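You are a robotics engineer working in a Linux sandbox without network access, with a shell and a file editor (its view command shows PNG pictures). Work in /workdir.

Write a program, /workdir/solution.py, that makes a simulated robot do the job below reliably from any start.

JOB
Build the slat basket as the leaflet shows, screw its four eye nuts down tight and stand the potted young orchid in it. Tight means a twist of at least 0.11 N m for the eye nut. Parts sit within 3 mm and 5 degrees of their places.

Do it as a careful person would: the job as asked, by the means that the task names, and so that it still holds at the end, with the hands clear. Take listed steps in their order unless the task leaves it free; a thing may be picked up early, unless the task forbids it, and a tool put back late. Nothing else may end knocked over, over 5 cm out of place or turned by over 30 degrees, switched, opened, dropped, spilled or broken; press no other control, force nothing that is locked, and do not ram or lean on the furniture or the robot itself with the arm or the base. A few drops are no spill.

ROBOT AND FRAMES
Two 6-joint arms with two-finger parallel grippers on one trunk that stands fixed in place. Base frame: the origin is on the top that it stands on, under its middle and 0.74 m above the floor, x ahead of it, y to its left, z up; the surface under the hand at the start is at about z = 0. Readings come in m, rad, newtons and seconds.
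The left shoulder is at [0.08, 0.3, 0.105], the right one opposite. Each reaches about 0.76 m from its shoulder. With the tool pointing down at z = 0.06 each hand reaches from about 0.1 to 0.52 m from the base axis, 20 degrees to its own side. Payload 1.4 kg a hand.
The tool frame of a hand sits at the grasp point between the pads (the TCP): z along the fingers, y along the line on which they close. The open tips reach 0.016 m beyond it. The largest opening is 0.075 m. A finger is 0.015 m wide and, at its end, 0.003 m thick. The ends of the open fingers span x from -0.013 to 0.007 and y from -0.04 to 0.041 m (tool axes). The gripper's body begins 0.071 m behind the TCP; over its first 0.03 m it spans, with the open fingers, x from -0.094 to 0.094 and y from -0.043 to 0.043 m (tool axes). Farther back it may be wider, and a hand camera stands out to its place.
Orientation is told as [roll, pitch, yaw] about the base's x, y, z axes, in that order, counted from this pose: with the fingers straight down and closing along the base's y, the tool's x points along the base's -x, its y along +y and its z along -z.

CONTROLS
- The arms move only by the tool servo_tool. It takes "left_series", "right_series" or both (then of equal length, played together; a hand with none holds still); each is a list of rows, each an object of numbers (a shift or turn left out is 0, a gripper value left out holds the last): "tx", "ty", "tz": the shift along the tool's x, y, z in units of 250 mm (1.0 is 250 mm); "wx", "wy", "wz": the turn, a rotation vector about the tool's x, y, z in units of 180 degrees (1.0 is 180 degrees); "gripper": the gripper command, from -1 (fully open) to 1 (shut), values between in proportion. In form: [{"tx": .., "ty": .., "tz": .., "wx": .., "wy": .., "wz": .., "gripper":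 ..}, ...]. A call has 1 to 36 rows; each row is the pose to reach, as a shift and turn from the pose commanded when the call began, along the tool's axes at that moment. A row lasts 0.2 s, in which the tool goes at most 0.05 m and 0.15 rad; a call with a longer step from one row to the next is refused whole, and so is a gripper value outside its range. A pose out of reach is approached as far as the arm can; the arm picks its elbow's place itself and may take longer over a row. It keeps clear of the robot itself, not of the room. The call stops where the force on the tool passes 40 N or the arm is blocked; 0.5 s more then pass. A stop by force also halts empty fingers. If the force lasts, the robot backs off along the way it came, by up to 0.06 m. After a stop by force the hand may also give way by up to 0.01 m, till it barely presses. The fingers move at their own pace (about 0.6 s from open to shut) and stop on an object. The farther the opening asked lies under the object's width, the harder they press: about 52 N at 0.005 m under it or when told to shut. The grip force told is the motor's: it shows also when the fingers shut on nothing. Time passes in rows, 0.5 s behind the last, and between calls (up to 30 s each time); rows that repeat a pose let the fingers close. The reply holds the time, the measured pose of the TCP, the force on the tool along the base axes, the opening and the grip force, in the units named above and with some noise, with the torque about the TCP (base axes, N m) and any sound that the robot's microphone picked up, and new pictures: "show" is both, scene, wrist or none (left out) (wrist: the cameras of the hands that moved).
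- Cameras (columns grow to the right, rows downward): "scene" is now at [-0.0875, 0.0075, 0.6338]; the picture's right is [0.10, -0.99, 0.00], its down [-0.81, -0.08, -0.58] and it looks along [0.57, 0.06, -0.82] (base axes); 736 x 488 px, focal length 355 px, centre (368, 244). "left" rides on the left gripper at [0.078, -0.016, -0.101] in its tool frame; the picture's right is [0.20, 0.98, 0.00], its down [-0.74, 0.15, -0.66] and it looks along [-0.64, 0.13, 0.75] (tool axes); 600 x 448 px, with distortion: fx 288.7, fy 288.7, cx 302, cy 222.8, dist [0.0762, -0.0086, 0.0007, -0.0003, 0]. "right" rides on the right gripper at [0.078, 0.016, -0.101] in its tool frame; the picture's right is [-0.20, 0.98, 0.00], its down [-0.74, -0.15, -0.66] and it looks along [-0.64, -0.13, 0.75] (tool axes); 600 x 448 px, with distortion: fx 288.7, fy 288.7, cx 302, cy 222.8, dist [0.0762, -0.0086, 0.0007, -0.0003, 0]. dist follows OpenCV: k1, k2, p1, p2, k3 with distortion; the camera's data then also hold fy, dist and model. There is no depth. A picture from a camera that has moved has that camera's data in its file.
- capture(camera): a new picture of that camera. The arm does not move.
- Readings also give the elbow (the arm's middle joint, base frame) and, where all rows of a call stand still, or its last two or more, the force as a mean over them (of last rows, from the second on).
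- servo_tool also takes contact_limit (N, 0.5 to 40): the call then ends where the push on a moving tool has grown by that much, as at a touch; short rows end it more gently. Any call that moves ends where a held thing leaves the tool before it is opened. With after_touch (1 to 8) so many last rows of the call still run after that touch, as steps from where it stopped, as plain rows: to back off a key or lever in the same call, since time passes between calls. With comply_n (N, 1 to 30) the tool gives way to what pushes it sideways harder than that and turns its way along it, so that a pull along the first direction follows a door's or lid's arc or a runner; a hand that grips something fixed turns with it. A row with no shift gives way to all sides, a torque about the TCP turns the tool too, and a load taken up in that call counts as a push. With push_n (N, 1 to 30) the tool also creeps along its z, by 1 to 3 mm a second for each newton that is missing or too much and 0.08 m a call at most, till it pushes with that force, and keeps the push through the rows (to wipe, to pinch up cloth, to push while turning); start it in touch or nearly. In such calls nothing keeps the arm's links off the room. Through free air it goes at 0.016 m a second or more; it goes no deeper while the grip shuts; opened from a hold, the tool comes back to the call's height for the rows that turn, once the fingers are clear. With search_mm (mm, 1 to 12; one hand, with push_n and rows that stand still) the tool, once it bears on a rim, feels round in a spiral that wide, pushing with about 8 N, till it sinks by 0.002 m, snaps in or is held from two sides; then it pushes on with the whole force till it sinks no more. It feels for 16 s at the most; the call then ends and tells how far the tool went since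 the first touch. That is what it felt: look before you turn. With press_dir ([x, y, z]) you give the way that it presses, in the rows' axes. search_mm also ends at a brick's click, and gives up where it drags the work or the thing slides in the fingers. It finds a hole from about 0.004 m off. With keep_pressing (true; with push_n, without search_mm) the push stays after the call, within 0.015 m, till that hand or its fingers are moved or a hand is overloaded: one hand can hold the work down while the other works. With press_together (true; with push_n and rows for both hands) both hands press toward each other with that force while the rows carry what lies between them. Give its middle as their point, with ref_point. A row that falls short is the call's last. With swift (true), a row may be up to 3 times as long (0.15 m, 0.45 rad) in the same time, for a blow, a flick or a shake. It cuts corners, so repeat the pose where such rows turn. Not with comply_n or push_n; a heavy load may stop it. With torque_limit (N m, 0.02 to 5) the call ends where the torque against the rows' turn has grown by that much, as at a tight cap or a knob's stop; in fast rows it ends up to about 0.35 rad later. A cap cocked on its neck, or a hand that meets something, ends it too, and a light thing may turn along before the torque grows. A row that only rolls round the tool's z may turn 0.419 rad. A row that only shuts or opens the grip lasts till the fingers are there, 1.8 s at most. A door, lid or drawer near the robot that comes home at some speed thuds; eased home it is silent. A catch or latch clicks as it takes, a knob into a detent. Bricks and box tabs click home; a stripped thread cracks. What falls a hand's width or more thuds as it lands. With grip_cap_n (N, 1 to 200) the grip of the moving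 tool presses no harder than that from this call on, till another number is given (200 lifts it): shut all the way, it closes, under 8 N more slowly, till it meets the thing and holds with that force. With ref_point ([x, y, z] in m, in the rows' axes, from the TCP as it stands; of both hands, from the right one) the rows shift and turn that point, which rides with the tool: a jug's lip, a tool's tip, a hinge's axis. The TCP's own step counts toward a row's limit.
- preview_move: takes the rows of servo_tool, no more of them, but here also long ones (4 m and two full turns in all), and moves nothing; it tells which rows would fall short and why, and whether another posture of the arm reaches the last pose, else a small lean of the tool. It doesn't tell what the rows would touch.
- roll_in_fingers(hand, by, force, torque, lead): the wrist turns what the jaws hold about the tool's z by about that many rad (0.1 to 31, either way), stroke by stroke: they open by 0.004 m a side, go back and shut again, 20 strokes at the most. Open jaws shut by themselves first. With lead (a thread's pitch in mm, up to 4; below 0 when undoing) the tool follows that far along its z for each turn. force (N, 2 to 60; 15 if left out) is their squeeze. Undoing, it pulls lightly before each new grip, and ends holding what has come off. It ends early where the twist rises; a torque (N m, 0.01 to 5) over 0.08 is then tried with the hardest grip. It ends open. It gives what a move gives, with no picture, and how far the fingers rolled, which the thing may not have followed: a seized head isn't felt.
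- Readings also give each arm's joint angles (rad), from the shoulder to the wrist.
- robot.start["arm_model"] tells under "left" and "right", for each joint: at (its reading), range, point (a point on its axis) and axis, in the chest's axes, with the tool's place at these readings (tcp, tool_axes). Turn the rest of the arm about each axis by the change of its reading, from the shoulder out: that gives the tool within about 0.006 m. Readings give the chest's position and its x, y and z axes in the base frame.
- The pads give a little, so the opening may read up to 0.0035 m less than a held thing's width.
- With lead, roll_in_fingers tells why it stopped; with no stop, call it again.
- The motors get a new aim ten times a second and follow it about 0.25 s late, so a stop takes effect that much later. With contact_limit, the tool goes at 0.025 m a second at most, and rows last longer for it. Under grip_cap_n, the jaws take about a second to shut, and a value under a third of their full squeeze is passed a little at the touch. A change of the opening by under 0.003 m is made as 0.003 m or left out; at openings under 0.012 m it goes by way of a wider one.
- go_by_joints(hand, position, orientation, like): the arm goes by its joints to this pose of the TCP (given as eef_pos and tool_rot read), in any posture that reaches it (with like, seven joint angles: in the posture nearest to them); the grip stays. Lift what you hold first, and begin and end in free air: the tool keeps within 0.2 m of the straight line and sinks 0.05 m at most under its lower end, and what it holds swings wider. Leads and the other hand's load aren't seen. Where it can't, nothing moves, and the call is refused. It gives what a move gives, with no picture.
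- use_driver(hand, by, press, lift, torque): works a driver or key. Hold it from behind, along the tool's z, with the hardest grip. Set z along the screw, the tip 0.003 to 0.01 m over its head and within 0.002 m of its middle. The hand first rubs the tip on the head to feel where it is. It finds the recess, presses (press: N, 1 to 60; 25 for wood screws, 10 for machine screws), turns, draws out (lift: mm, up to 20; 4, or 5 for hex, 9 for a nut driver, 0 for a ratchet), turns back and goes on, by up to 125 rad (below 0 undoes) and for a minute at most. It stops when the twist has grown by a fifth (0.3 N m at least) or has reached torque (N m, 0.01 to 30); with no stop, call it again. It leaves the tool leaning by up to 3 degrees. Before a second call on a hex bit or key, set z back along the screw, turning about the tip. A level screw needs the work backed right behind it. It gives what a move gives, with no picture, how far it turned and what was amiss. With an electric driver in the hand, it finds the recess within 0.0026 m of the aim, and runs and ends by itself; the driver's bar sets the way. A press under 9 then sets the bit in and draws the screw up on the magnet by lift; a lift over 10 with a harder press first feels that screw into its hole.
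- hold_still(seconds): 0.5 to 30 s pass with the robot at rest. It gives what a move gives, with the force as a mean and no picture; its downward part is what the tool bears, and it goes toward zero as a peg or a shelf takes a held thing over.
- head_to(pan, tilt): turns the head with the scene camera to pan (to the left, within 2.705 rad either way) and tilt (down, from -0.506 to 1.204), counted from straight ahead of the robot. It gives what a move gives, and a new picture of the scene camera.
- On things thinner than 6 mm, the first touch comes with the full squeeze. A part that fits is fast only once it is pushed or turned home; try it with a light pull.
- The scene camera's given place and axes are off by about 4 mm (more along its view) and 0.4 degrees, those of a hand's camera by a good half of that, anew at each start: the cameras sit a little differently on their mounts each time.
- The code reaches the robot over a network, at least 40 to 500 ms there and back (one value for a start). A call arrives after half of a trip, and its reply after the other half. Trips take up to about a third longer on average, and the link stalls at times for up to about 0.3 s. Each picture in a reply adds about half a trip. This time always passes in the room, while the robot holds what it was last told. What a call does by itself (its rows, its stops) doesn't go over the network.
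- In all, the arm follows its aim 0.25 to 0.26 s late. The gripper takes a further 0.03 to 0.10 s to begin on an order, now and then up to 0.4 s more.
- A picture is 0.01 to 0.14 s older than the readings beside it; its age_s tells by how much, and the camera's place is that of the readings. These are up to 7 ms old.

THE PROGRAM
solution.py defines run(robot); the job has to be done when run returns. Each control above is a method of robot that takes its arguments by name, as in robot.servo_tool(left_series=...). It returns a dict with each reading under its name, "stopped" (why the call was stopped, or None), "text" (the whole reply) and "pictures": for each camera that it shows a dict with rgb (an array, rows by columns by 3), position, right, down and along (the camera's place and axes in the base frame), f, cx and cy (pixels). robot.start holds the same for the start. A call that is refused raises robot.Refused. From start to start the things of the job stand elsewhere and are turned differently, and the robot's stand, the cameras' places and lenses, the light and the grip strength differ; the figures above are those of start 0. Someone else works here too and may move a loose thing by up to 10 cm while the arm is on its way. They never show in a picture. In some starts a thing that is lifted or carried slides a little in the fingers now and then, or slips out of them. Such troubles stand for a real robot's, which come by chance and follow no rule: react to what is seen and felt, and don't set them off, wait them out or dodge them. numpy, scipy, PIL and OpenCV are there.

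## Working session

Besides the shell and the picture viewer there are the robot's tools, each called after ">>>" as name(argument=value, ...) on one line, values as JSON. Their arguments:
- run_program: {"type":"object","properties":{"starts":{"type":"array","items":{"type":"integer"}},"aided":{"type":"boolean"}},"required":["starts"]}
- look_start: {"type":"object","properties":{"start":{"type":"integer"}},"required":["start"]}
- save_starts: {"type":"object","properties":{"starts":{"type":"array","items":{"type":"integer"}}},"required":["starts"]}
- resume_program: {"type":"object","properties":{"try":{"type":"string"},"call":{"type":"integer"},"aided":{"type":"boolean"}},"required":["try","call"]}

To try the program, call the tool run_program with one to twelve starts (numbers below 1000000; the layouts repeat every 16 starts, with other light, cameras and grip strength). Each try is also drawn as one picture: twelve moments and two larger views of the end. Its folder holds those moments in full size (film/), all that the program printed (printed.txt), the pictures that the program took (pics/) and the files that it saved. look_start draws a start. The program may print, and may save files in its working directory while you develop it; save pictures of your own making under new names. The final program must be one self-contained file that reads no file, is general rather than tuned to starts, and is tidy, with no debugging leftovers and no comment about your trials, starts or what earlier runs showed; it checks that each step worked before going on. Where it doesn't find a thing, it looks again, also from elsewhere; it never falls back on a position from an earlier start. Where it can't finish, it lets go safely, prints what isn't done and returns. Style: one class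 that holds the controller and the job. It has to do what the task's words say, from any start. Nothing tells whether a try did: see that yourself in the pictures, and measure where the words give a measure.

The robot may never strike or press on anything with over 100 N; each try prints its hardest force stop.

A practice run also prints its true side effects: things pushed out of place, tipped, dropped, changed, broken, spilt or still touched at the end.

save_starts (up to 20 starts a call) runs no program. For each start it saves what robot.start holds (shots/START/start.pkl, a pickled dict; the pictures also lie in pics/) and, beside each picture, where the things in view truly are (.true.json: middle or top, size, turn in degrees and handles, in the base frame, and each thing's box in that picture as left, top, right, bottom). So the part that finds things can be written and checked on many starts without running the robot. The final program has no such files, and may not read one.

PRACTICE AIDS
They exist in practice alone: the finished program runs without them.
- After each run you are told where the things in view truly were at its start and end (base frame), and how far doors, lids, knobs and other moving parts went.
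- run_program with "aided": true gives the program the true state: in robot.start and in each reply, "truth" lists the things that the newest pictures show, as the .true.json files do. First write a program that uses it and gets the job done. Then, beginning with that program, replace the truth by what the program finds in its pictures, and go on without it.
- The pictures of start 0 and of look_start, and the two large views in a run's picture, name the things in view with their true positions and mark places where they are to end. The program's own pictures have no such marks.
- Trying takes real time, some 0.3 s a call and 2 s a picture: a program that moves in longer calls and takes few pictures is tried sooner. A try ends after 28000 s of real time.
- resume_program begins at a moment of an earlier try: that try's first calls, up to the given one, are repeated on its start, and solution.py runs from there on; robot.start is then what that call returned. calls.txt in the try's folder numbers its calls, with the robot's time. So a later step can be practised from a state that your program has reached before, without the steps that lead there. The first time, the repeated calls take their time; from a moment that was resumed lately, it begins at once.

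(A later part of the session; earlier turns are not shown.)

View /workdir/tmp/m.png

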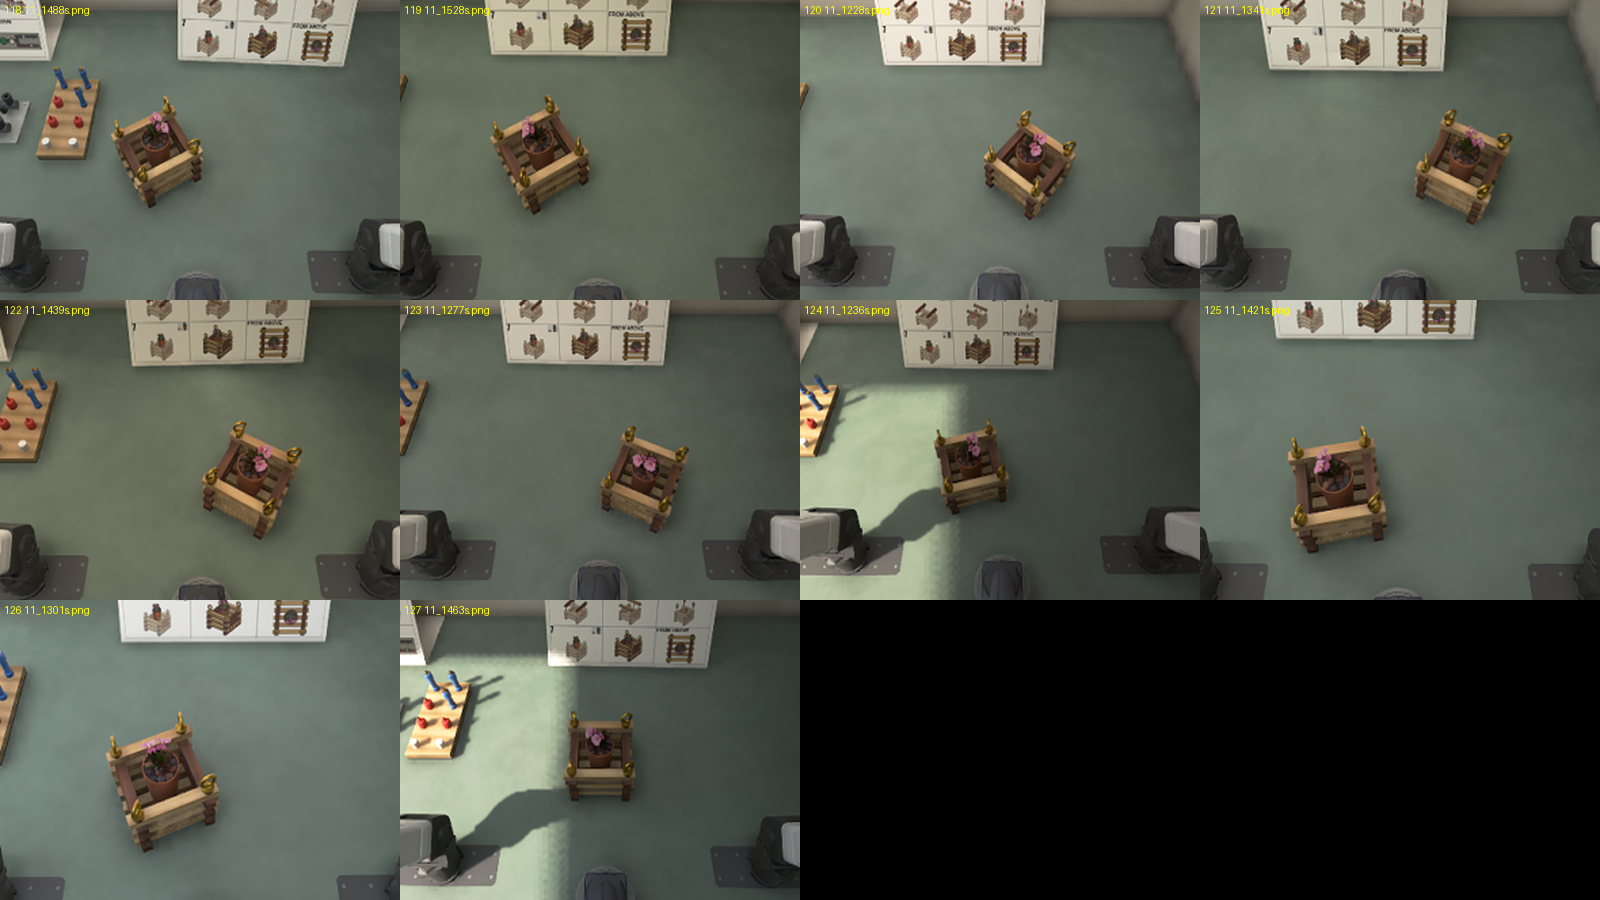

